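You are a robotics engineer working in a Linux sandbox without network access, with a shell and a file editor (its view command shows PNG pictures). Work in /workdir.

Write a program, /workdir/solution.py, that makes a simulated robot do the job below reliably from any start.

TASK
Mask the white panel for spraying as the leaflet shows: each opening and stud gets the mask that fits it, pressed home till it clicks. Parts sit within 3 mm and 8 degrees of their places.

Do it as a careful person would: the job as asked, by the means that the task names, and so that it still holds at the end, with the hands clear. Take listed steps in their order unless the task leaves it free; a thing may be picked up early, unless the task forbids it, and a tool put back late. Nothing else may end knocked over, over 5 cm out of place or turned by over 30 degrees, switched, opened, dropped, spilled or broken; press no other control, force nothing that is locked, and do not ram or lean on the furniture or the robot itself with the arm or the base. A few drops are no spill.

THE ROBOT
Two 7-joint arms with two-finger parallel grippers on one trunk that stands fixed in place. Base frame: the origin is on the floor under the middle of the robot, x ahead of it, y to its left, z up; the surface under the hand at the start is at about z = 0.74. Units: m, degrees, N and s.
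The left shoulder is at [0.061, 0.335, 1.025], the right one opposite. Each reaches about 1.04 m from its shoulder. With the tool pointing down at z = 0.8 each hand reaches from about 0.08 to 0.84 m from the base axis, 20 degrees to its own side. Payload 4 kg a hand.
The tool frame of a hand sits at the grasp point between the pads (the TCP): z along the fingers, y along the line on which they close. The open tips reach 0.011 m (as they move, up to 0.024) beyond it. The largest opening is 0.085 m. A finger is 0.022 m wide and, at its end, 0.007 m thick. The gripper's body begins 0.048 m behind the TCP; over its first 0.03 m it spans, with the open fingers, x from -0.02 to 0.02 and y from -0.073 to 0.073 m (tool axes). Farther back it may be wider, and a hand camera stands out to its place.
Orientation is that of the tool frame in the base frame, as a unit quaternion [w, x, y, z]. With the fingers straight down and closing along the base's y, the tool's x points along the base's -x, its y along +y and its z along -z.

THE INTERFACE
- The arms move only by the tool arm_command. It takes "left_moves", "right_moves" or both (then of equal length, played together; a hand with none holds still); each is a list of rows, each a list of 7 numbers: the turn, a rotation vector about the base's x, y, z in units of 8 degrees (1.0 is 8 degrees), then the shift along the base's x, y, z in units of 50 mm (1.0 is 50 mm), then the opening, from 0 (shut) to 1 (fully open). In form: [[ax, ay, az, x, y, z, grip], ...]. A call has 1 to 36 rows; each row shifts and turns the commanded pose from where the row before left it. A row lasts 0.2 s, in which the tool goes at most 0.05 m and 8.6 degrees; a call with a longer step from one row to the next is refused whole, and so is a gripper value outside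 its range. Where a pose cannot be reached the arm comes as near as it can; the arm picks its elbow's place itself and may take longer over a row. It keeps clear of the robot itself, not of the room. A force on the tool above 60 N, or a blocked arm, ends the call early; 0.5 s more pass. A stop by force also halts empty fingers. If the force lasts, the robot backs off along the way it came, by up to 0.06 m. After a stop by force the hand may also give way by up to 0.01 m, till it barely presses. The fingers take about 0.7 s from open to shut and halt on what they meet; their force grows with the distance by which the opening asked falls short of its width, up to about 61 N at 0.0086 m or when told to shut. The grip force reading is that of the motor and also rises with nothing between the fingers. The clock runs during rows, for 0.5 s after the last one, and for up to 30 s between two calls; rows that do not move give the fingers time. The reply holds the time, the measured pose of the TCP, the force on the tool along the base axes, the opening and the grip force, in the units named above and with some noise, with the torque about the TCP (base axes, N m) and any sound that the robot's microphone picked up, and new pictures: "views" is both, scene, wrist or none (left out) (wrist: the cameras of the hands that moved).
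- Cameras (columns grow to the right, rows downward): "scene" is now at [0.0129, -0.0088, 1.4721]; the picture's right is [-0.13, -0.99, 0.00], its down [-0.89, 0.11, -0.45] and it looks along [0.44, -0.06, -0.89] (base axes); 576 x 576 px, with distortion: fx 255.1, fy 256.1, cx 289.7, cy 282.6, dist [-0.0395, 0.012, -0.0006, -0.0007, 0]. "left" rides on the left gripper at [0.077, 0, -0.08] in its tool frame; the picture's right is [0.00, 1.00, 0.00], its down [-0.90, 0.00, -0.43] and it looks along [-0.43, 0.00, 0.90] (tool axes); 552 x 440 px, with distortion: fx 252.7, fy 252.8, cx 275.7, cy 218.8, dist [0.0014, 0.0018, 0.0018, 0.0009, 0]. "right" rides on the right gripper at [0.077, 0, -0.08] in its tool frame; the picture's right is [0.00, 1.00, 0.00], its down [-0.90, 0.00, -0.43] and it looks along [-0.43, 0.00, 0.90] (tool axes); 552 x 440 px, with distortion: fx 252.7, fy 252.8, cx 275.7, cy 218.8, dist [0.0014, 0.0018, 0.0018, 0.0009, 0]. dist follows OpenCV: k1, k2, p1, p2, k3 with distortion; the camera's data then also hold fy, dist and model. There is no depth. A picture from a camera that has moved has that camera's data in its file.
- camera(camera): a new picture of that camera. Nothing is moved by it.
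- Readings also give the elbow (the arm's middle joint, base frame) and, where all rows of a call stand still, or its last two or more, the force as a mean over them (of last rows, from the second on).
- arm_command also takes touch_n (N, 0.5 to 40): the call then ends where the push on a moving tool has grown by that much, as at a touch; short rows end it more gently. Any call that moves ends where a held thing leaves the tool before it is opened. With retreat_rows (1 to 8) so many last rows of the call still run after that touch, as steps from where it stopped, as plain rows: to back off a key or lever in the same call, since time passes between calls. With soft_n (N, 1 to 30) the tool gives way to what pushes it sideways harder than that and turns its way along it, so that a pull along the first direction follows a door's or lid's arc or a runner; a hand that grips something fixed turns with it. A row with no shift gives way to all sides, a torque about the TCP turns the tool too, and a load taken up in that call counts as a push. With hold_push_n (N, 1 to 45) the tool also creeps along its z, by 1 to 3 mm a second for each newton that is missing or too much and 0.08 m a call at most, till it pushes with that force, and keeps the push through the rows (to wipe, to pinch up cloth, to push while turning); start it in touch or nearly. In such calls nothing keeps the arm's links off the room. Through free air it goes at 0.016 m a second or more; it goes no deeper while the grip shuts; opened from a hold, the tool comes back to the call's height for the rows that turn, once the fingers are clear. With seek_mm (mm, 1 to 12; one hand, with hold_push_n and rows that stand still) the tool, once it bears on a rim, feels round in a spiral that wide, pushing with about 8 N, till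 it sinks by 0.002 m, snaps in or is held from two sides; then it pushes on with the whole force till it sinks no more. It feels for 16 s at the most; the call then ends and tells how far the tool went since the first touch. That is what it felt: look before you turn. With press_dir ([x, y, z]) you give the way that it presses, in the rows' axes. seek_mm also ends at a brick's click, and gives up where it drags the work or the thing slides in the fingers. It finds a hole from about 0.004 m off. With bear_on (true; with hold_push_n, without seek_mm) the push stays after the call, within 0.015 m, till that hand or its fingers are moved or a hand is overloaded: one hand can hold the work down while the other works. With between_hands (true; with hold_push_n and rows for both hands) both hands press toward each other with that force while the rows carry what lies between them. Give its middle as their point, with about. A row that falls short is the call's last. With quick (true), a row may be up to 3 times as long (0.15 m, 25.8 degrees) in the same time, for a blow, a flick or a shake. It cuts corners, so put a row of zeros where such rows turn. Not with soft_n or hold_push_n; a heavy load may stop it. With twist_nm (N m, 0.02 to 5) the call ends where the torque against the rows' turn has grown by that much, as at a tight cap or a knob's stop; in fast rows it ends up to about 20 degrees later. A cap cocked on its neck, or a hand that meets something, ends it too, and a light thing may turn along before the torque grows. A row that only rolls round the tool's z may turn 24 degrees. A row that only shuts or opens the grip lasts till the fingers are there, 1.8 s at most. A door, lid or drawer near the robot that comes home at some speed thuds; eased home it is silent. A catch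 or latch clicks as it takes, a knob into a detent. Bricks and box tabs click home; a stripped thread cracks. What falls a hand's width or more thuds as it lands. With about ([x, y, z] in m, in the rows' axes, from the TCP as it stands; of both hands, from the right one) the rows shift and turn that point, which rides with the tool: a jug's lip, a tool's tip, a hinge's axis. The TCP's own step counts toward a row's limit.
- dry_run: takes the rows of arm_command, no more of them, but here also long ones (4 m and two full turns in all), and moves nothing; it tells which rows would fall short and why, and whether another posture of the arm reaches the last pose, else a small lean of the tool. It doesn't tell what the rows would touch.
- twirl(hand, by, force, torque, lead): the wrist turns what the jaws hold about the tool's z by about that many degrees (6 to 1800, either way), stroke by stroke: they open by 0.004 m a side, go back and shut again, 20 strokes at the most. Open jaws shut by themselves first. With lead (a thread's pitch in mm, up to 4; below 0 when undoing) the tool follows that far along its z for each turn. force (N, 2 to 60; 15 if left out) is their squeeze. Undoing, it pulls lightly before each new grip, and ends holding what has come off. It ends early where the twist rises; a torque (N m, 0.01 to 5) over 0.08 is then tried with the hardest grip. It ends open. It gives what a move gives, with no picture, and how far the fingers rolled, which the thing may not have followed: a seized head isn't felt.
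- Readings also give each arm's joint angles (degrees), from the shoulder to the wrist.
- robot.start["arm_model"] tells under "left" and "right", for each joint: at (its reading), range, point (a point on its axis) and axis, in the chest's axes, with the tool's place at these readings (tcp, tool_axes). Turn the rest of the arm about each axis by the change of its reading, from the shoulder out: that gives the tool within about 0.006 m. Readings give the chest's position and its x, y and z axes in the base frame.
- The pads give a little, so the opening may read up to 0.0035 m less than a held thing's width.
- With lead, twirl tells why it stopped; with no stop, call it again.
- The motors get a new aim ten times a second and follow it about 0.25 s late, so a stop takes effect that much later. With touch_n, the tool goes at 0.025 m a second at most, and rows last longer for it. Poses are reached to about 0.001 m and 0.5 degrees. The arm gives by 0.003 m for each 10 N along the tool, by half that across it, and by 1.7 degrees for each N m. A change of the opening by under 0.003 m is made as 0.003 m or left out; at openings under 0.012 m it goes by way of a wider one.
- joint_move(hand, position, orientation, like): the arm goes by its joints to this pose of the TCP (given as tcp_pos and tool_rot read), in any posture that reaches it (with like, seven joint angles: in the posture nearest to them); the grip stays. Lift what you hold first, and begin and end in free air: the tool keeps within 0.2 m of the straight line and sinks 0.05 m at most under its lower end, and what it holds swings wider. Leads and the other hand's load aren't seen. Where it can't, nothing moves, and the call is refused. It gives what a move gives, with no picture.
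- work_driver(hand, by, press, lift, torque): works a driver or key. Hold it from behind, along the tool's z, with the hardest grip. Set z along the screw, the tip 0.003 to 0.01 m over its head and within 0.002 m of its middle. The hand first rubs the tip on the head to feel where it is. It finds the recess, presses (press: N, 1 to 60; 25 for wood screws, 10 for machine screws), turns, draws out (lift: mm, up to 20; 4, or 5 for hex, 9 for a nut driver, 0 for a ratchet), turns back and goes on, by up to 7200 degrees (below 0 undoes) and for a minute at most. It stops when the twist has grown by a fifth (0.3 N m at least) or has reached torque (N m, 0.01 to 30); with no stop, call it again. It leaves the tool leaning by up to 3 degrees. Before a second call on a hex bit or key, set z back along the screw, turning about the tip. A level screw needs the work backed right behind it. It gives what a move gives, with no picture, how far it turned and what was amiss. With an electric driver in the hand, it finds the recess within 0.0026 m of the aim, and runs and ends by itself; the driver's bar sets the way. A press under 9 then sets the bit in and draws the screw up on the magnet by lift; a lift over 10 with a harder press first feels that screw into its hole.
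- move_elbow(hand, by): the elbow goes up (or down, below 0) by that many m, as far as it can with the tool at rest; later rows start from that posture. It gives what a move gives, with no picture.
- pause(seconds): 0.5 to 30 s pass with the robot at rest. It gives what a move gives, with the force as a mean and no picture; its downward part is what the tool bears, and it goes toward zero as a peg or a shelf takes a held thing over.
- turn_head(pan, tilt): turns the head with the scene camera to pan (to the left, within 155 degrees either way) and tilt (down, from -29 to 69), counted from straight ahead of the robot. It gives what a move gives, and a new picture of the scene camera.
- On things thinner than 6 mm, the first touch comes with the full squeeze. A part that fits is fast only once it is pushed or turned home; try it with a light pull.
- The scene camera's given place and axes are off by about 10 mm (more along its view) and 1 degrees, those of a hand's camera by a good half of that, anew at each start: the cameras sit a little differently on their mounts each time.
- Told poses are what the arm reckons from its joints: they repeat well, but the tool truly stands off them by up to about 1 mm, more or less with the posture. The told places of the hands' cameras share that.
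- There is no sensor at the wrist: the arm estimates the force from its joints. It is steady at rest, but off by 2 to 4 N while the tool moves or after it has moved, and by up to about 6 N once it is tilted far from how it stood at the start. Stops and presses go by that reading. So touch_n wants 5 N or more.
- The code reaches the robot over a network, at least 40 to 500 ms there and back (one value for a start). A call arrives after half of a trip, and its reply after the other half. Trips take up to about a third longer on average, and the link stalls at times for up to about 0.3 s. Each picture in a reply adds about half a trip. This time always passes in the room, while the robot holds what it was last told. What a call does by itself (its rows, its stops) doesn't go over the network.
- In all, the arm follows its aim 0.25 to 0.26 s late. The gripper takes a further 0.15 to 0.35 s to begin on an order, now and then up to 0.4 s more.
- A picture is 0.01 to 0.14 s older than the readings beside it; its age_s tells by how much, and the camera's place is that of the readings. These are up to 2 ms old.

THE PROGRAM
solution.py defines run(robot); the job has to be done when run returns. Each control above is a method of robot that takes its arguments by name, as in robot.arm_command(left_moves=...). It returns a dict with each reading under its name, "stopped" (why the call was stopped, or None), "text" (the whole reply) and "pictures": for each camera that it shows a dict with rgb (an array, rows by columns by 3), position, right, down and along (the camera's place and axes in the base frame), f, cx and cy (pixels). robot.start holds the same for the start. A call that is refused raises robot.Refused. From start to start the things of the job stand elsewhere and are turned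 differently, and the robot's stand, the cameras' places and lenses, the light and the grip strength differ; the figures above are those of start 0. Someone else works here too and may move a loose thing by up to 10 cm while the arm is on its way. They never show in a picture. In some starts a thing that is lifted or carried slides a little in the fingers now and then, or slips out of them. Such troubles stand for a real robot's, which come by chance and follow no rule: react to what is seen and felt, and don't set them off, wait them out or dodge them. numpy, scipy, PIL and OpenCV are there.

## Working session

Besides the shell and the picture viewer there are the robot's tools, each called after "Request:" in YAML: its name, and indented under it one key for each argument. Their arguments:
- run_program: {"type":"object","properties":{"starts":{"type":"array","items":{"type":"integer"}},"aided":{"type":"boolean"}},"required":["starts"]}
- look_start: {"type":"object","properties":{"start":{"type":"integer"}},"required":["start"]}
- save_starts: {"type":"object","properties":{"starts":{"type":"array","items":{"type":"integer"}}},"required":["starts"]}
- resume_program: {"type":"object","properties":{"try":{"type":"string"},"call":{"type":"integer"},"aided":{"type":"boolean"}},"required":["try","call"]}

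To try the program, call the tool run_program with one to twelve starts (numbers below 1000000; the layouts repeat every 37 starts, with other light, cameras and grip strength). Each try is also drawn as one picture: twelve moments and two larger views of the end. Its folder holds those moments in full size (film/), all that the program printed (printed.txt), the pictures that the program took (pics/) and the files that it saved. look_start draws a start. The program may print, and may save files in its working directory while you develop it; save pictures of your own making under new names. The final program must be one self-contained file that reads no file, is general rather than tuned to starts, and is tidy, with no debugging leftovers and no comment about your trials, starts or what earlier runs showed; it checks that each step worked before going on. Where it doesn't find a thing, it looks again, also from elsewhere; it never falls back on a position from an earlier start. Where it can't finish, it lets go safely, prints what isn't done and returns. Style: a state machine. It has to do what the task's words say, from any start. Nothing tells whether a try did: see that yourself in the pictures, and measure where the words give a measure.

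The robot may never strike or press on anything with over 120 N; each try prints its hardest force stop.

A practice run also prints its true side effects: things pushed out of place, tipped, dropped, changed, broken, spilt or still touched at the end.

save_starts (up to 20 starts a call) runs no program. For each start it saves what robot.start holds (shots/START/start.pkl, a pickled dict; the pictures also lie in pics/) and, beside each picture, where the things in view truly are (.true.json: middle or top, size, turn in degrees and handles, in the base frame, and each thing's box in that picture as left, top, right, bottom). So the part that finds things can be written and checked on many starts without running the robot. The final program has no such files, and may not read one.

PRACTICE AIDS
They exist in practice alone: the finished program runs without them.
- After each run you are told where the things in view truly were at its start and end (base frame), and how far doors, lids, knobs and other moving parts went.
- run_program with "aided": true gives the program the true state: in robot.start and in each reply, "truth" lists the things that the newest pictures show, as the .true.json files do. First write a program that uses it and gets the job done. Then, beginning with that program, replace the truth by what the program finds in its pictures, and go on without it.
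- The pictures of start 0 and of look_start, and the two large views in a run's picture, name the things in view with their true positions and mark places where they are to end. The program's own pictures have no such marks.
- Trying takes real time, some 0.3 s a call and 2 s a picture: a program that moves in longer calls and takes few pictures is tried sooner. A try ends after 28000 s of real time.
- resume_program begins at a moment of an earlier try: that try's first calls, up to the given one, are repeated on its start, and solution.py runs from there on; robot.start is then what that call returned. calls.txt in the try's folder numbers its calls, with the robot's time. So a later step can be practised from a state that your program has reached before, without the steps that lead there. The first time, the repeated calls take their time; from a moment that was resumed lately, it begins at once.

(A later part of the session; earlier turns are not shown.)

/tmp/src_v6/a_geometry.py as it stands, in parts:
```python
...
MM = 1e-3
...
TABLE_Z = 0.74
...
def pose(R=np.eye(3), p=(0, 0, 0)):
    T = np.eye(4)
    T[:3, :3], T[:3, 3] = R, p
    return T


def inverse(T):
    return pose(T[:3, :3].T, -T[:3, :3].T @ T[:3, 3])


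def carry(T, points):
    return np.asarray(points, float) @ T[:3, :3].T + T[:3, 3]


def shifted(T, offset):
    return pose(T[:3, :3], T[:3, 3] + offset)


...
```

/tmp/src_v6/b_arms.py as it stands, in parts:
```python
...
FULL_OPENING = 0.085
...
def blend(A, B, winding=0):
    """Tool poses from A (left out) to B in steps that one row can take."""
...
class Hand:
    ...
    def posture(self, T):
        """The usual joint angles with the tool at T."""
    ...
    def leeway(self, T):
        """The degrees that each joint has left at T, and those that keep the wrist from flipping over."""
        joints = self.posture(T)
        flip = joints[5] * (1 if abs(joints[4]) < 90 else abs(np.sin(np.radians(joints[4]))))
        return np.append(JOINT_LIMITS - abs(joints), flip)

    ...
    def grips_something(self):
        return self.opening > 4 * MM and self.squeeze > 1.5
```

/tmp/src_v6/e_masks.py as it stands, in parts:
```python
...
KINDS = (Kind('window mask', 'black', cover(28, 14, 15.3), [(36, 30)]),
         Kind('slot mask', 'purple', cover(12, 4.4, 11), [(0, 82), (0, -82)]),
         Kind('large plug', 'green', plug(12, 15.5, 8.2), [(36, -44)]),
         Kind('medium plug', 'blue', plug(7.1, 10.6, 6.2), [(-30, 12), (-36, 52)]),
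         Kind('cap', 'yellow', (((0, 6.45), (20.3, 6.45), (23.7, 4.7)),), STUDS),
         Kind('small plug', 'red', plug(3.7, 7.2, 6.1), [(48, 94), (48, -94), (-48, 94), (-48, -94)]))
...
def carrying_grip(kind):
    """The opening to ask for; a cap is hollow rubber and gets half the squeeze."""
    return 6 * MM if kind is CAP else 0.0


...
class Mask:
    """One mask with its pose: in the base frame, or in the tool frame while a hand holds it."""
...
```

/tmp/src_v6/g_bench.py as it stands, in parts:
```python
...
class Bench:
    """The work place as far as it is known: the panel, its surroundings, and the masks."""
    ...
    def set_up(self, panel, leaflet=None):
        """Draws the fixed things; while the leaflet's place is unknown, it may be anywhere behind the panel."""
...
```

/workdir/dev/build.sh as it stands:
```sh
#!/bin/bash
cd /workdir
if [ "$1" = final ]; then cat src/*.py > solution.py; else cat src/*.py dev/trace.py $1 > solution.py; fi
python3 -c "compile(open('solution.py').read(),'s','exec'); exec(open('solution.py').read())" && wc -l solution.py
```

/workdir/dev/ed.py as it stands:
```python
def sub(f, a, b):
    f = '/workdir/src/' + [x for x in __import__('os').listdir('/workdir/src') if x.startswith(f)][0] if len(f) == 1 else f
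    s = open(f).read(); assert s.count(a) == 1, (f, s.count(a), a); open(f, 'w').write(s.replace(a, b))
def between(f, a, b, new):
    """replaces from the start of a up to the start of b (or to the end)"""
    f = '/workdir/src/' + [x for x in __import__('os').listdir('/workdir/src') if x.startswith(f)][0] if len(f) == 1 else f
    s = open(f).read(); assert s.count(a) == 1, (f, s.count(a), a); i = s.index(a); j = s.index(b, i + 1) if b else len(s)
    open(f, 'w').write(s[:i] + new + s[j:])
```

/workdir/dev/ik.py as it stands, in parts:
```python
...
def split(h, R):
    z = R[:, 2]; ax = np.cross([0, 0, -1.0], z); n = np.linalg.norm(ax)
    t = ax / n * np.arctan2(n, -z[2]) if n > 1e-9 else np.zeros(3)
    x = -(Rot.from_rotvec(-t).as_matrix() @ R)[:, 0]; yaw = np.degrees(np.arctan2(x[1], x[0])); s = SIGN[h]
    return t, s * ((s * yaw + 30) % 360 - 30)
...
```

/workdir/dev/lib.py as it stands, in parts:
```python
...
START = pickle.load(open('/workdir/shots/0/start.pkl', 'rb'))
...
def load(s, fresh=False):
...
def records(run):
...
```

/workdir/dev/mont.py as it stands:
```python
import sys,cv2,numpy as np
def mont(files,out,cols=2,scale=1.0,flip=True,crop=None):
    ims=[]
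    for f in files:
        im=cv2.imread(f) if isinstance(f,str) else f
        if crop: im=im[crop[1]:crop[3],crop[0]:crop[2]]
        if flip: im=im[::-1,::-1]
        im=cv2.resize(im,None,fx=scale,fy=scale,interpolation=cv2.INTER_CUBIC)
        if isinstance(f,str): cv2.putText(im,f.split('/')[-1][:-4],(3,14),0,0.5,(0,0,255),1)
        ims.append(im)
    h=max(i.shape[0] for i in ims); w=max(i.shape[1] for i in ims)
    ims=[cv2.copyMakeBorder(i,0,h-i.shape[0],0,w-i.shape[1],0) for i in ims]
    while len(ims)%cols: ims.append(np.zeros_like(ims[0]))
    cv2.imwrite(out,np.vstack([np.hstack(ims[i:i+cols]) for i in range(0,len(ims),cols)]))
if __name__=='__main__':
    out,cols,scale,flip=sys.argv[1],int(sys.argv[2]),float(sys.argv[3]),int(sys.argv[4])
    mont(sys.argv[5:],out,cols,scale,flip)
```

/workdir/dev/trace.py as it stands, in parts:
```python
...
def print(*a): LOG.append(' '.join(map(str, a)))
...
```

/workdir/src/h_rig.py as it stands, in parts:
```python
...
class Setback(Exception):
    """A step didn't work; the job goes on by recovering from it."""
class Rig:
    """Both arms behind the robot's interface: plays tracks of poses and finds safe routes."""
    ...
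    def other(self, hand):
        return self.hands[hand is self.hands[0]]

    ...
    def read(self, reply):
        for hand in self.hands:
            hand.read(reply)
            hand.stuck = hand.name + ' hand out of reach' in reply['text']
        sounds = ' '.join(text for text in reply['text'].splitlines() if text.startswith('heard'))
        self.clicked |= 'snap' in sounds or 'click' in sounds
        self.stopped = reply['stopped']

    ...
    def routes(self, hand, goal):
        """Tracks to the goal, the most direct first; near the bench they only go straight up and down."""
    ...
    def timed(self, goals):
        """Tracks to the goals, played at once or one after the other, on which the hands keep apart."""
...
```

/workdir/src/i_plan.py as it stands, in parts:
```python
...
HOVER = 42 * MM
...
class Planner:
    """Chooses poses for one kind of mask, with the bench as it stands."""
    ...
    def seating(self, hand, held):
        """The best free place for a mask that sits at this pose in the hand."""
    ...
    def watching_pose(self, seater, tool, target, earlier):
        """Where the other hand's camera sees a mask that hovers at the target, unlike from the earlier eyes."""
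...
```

View /tmp/last.png

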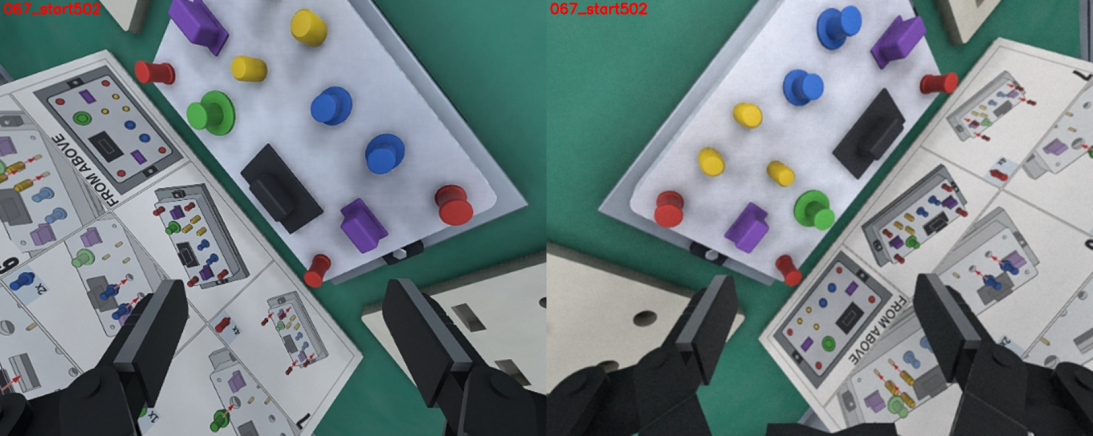

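```bash
cd /workdir && cat > /tmp/jj.py <<'E'
import pickle, sys, numpy as np
np.set_printoptions(precision=0, suppress=True, linewidth=200)
J = pickle.load(open('/workdir/runs/%s/joints.pkl'%sys.argv[1], 'rb'))
h=sys.argv[2]
for c, st, r in J:
    if int(sys.argv[3])<=c<=int(sys.argv[4]): print(c, st, np.array(r[h+'_tcp_pos'])*1000, np.array(r[h+'_joint angles']), np.array(r[h+'_elbow'])*1000)
E
python /tmp/jj.py 067_start511 right 266 284; grep -A8 "PICK purple \[ 34 151\|PICK purple \[ 3[0-9] 15" runs/067_start498/log.txt | cut -c1-150; python /tmp/jj.py 067_start498 left 77 93
```

```text
266 survey [ 586. -132.  876.] [ -4.  35. -21. 105. -19.  20. 141.] [ 296. -351. 1372.]
268 pick [ 626. -208.  821.] [ 48.  45.  32. 113. -65.  -6.  20.] [ 267. -113. 1320.]
269 pick [ 576. -208.  960.] [ 79.  40.  78. 116. -47.  23.   4.] [ 122.  -63. 1344.]
270 pick [ 490. -481. 1058.] [ 96.   8. 128. 123. -34.  26.  38.] [  69. -265. 1441.]
271 pick [ 470. -444. 1037.] [ 96.   8. 128. 123. -34.  34.  39.] [  69. -265. 1441.]
272 pick [ 335. -483.  992.] [ 80.  14. 118. 123. -10.  51.  16.] [  94. -226. 1431.]
273 pick [ 400. -400.  960.] [-57.  20. -58. 110.  20.  60. 120.] [ 129. -450. 1422.]
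274 pick [ 628. -208.  820.] [ 53.  48.  41. 113.   0.  -2. -48.] [ 256.  -84. 1305.]
276 pick [ 644. -217.  795.] [ 48.  51.  37. 111.   1.  -6. -48.] [ 284.  -89. 1288.]
277 pick [ 644. -218.  795.] [ 48.  51.  37. 112.   1.  -6. -48.] [ 284.  -90. 1288.]
278 pick [ 643. -216.  795.] [ 49.  51.  38. 111.   0.  -5. -48.] [ 282.  -86. 1286.]
279 pick [ 665. -225.  769.] [ 44.  55.  35. 108.   1.  -7. -48.] [ 311.  -92. 1265.]
280 pick [ 665. -225.  769.] [ 44.  55.  35. 108.   1.  -7. -48.] [ 311.  -92. 1265.]
281 pick [ 665. -224.  794.] [ 45.  52.  36. 108.   1.  -4. -46.] [ 299. -101. 1284.]
282 hand_over [ 614. -224.  960.] [ 58.  29.  48. 110.   6.  16. -42.] [ 176. -156. 1390.]
283 hand_over [ 524. -408. 1031.] [ 52.   1.  58. 124.  20.  17. -27.] [  75. -325. 1445.]
284 hand_over [ 438. -428.  988.] [ 50.   1.  57. 124.  20.  35. -27.] [  75. -325. 1445.]
[77 146s] PICK purple [ 34 151   8] tilt 96 left cost 5.4 lean 36 pitch 60 w 31 gap 4.0 
    reg 135 [-2.1 -0.1 -0.2  2.8  0.2 -0.7]
    fit 0.91 d [-0.1 -2.7  0. ] 2.2deg 
[80 157s] PICK purple [ 34 148   8] tilt 96 left cost 1.1 lean 0 pitch 96 w 31 gap 4.0 MOVE 
    reg 149 [-1.2 -0.8 -0.2 -3.   0.8  0.1]
    fit 0.91 d [ 0.4  2.6 -0. ] 1.1deg 
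[88 176s] SET_DOWN left open 30.0 pitch 96
    CARRY set_down left rows 16 from [ 33 151  34] to [-150  -90   28] minx -150 maxz 73
[92 186s] SURVEY 
78 pick [600. 264. 871.] [-43.  66. -73.  84.  36.  60. -93.] [ 333.  597. 1202.]
79 pick [615. 291. 820.] [-40.  75. -69.  70.  30.  70. -94.] [ 363.  599. 1139.]
81 pick [616. 291. 821.] [-22.  57. -16.  71. -22.  68. -59.] [ 386.  466. 1253.]
82 pick [608. 250. 833.] [-14.  53. -43.  80.  38.  62.  65.] [ 380.  416. 1284.]
84 pick [608. 254. 804.] [-14.  55. -41.  81.  38.  59.  63.] [ 390.  416. 1271.]
85 pick [609. 253. 768.] [-13.  58. -39.  82.  40.  55.  62.] [ 403.  414. 1253.]
86 pick [609. 253. 768.] [-13.  58. -39.  82.  40.  55.  62.] [ 403.  414. 1253.]
87 pick [609. 253. 768.] [-13.  58. -39.  82.  40.  55.  62.] [ 403.  414. 1253.]
88 pick [608. 254. 794.] [-13.  56. -40.  81.  39.  58.  63.] [ 394.  415. 1267.]
89 set_down [424.   9. 787.] [ 12.  54. -53. 100.  59.  54.  89.] [ 393.  269. 1275.]
90 set_down [425.  10. 769.] [ 13.  56. -51. 101.  62.  52.  87.] [ 397.  260. 1267.]
91 set_down [425.  10. 769.] [ 13.  56. -51. 101.  62.  52.  87.] [ 397.  260. 1267.]
92 set_down [426.  10. 809.] [ 11.  52. -54. 100.  57.  56.  90.] [ 383.  273. 1288.]
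93 survey [426.   9. 809.] [ 34.  39. -14. 101.  20.  39. 120.] [ 282.  184. 1352.]
```

```bash
cd /workdir && python - <<'E'
import sys; sys.path.insert(0,'dev')
from ed import sub
sub('b', '''        """Whether the wrist or an idle shoulder has flipped, the wrist is wound round, or a joint is at its end."""
        flipped = self.joints[5] < 0 or self.joints[1] < -20 and self.load is None
''', '''        """Whether the wrist or an idle shoulder has flipped, the wrist is wound round, or a joint is at its end.

        A wrist that is hardly rolled and only just past straight comes back by itself.
        """
        flipped = self.joints[5] < -12 * (abs(self.joints[4]) < 30) or self.joints[1] < -20 and self.load is None
''')
sub('h', '''                                            orientation=[w, x, y, z], like=hand.posture(hand.park).tolist()))
''', '''                                            orientation=[w, x, y, z], like=hand.posture(hand.park).tolist()))
        if hand.load is not None and not hand.grips_something():
            raise Setback('the %s slipped from the fingers' % hand.load.kind.name)
''')
E
cat dev/lib.py | head -50
```

```text
"""offline helpers: executes the src files into this namespace and loads surveys"""
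import sys, os, pickle, glob, time, json
sys.path.insert(0, '/workdir/dev')
for f in sorted(glob.glob('/workdir/src/*.py')):
    exec(compile(open(f).read(), f, 'exec'))
from mont import mont
np.set_printoptions(precision=4, suppress=True, linewidth=170)
START = pickle.load(open('/workdir/shots/0/start.pkl', 'rb'))
def mkview(d, hand):
    T = d['told']
    v = View(dict(rgb=d['rgb'], right=T[:3, 0], down=T[:3, 1], along=T[:3, 2], position=T[:3, 3], f=d['focal'][0], fy=d['focal'][1], cx=d['centre'][0], cy=d['centre'][1], dist=d['dist']), hand, [])
    v.tool = d['tool']; v.grippers = d.get('grippers') or [(d['tool'], hand_boxes(d['opening']))]
    return v
SURV = {int(p.split('start')[1].split('/')[0]): p for p in sorted(glob.glob('/workdir/runs/00[89]_start*/survey.pkl'))}
def load(s, fresh=False):
    d = pickle.load(open(SURV[s], 'rb'))
    hands = {n: Hand(n, START) for n in ('left', 'right')}
    views = [mkview(v, hands[v['hand']]) for v in d['views']]
    c = f'/tmp/cal{s}.pkl'
    for i in range(0, 10): views[i].grippers = views[i].grippers[:1] + views[i ^ 1].grippers[:1]
    if os.path.exists(c) and not fresh:
        panel, hands['left'].mount_error, hands['right'].mount_error = pickle.load(open(c, 'rb'))
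    else:
        score, panel = max((spot_panel(v) for v in views[:2]), key=lambda s: s[0])
        panel, used = calibrate(views, panel, list(hands.values()))
        pickle.dump((panel, hands['left'].mount_error, hands['right'].mount_error), open(c, 'wb'))
    for i in range(0, 10): views[i].grippers = views[i].grippers[:1] + views[i ^ 1].grippers[:1]
    balance([v for i, v in enumerate(views) if i not in (4, 5, 6, 7)], panel)
    src = d['truth'] or [json.load(open(f)) for f in glob.glob(f'/workdir/shots/{s}/pics/*.true.json')]
    for v in views:
        register(v, panel, BENCH_MARKS, 2 * ARM_SLACK, (3, 1.5)); v.doubt = 0.8 * MM
    return views, panel, hands, src
def things(src):
    out = []
    for t in src:
        if t is None: continue
        for o in (t['things'] if isinstance(t, dict) else t):
            if 'centre' in o and not any(q['name'] == o['name'] and norm(np.subtract(q['centre'], o['centre'])) < 0.004 for q in out): out.append(o)
    return out
def load_log(path):
    hands = {n: Hand(n, START) for n in ('left', 'right')}
    views = []
    for t, r in pickle.load(open(path, 'rb')):
        for h, p in r['pictures'].items():
            if h == 'scene': continue
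            if h + '_tcp_pos' in r: hands[h].read(r)
            views.append(View(p, hands[h], hands.values())); views[-1].tag = t
    return views, hands
def load4():
    views, hands = load_log('/workdir/runs/004_start2/log.pkl'); x = np.load('/workdir/dev/x4.npy')
```

```bash
cd /workdir && cat > dev/highroute.py <<'E'
import sys; sys.path.insert(0,'/workdir/dev')
from lib import *
import re
class R:
    start = START; Refused = RuntimeError
for run in sys.argv[1:]:
    recs = pickle.load(open('/workdir/runs/%s/records.pkl' % run, 'rb')); J = pickle.load(open('/workdir/runs/%s/joints.pkl' % run, 'rb'))
    for rec in recs:
        if rec['state'] != 'seat' or not rec['load']: continue
        b = Bench(); d = rec['bench']; b.set_up(d['panel'], d['leaflet'])
        b.loose = [Mask(KINDS[k], T) for k, T, f in d['loose']]; b.seated = {(KINDS[k], i): Mask(KINDS[k], T) for k, i, T in d['seated']}; b.clutter = d['clutter']
        rig = Rig(R, b); r = [r for c, st, r in J if c <= rec['call']][-1]
        for h in rig.hands: h.read(r); h.grip = h.opening
        hand = next(h for h in rig.hands if h.name == rec['load'][0]); kind = KINDS[rec['load'][1]]; hand.load = Mask(kind, rec['load'][2])
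        pl = Planner(rig, kind); s = pl.seating(hand, hand.load.pose)
        if not s: continue
        tool = shifted(s.place, Z * (HOVER - kind.foot)) @ inverse(hand.load.pose)
        out = []
        for t in rig.routes(hand, tool):
            P = carry(inverse(b.foot), np.array([T[:3, 3] for T in t])) / MM
            out.append('n%d z%.0f x%.0f' % (len(t), P[:, 2].max(), P[:, 0].min()))
        if out and float(out[0].split()[1][1:]) > 150:
            print(run, rec['call'], kind.name, hand.name, out, 'j0', hand.joints.round(), 'model', hand.posture(hand.pose).round(), 'goal', hand.posture(tool).round(), 'leeway', hand.leeway(hand.pose)[-1].round(), hand.leeway(tool)[-1].round())
            for w in (0, 1, -1):
                print('    winding', w, [int(hand.leeway(T).min()) for T in blend(hand.pose, tool, w)], np.array([hand.leeway(T) for T in blend(hand.pose, tool, w)]).min(0).round())
E
python dev/highroute.py 067_start503 067_start506 067_start507 067_start511 067_start512 2>&1 | cut -c1-330
```

```text
(no output)
```

```bash
cd /workdir && python - <<'E'
s=open('dev/highroute.py').read()
i=s.index("        if out and float")
s=s[:i]+'''        w = rig.other(hand); w.grip = FULL_OPENING; hand.grip = carrying_grip(kind)
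        hover = shifted(s.place, Z * (HOVER - kind.foot))
        watching = pl.watching_pose(hand, tool, hover[:3, 3], [])
        t0 = time.time(); tr = rig.timed({hand: tool, w: watching})
        if tr is None: print(run, rec['call'], 'none'); continue
        def desc(t):
            P = carry(inverse(b.foot), np.array([T[:3, 3] for T in t])) / MM
            return 'n%d z%.0f x%.0f' % (len(t), P[:, 2].max(), P[:, 0].min())
        if max(T[2, 3] for T in tr[hand]) - TABLE_Z > 0.15:
            print(run, rec['call'], kind.name, hand.name, out, 'took', desc(tr[hand]), 'watcher', [desc(t) for t in rig.routes(w, watching)], 'from', (carry(inverse(b.foot), w.pose[:3, 3]) / MM).round(), 'to', (carry(inverse(b.foot), watching[:3, 3]) / MM).round(), 'hand to', (carry(inverse(b.foot), tool[:3, 3]) / MM).round(), '%.1fs' % (time.time() - t0))
'''
open('dev/highroute.py','w').write(s)
E
python dev/highroute.py 067_start503 067_start506 067_start507 067_start511 067_start512 2>&1 | cut -c1-400
```

```text
067_start503 154 none
067_start503 368 none
067_start506 127 none
067_start507 62 none
067_start507 131 none
067_start507 328 none
067_start511 160 none
067_start511 440 none
067_start512 85 slot mask right ['n13 z125 x-92', 'n22 z125 x-100', 'n20 z125 x-220', 'n21 z275 x-100'] took n43 z275 x-100 watcher ['n38 z215 x-104', 'n44 z255 x-224'] from [-100.   57.  165.] to [-104. -104.   77.] hand to [  1. -82. 123.] 1.2s
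```

```bash
cd /workdir && dev/build.sh final && cp solution.py dev/final_v7.py && rm -rf /tmp/src_v7 && cp -r src /tmp/src_v7 && diff dev/final_v6.py solution.py; awk 'length>120' solution.py | wc -l
```

```text
2287 solution.py
299,300c299,303
<         """Whether the wrist or an idle shoulder has flipped, the wrist is wound round, or a joint is at its end."""
<         flipped = self.joints[5] < 0 or self.joints[1] < -20 and self.load is None
---
>         """Whether the wrist or an idle shoulder has flipped, the wrist is wound round, or a joint is at its end.
> 
>         A wrist that is hardly rolled and only just past straight comes back by itself.
>         """
>         flipped = self.joints[5] < -12 * (abs(self.joints[4]) < 30) or self.joints[1] < -20 and self.load is None
1430a1434,1439
>     def approach(self, taker, goals):
>         """Travels; a taker's arm that arrives contorted is put right now, so that no mask is swung about for that."""
>         self.travel(goals)
>         if taker.contorted():
>             self.travel(goals)
> 
1446a1456,1457
>         if hand.load is not None and not hand.grips_something():
>             raise Setback('the %s slipped from the fingers' % hand.load.kind.name)
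2070c2081
<         rig.travel({hand: backed(tool, STANDOFF), idle: idle.park})
---
>         rig.approach(hand, {hand: backed(tool, STANDOFF), idle: idle.park})
2119c2130,2131
<         rig.travel({giver: meeting.place @ inverse(mask.pose), taker: backed(meeting.place @ meeting.tool, STANDOFF)})
---
>         rig.approach(taker, {giver: meeting.place @ inverse(mask.pose),
>                              taker: backed(meeting.place @ meeting.tool, STANDOFF)})
0
```

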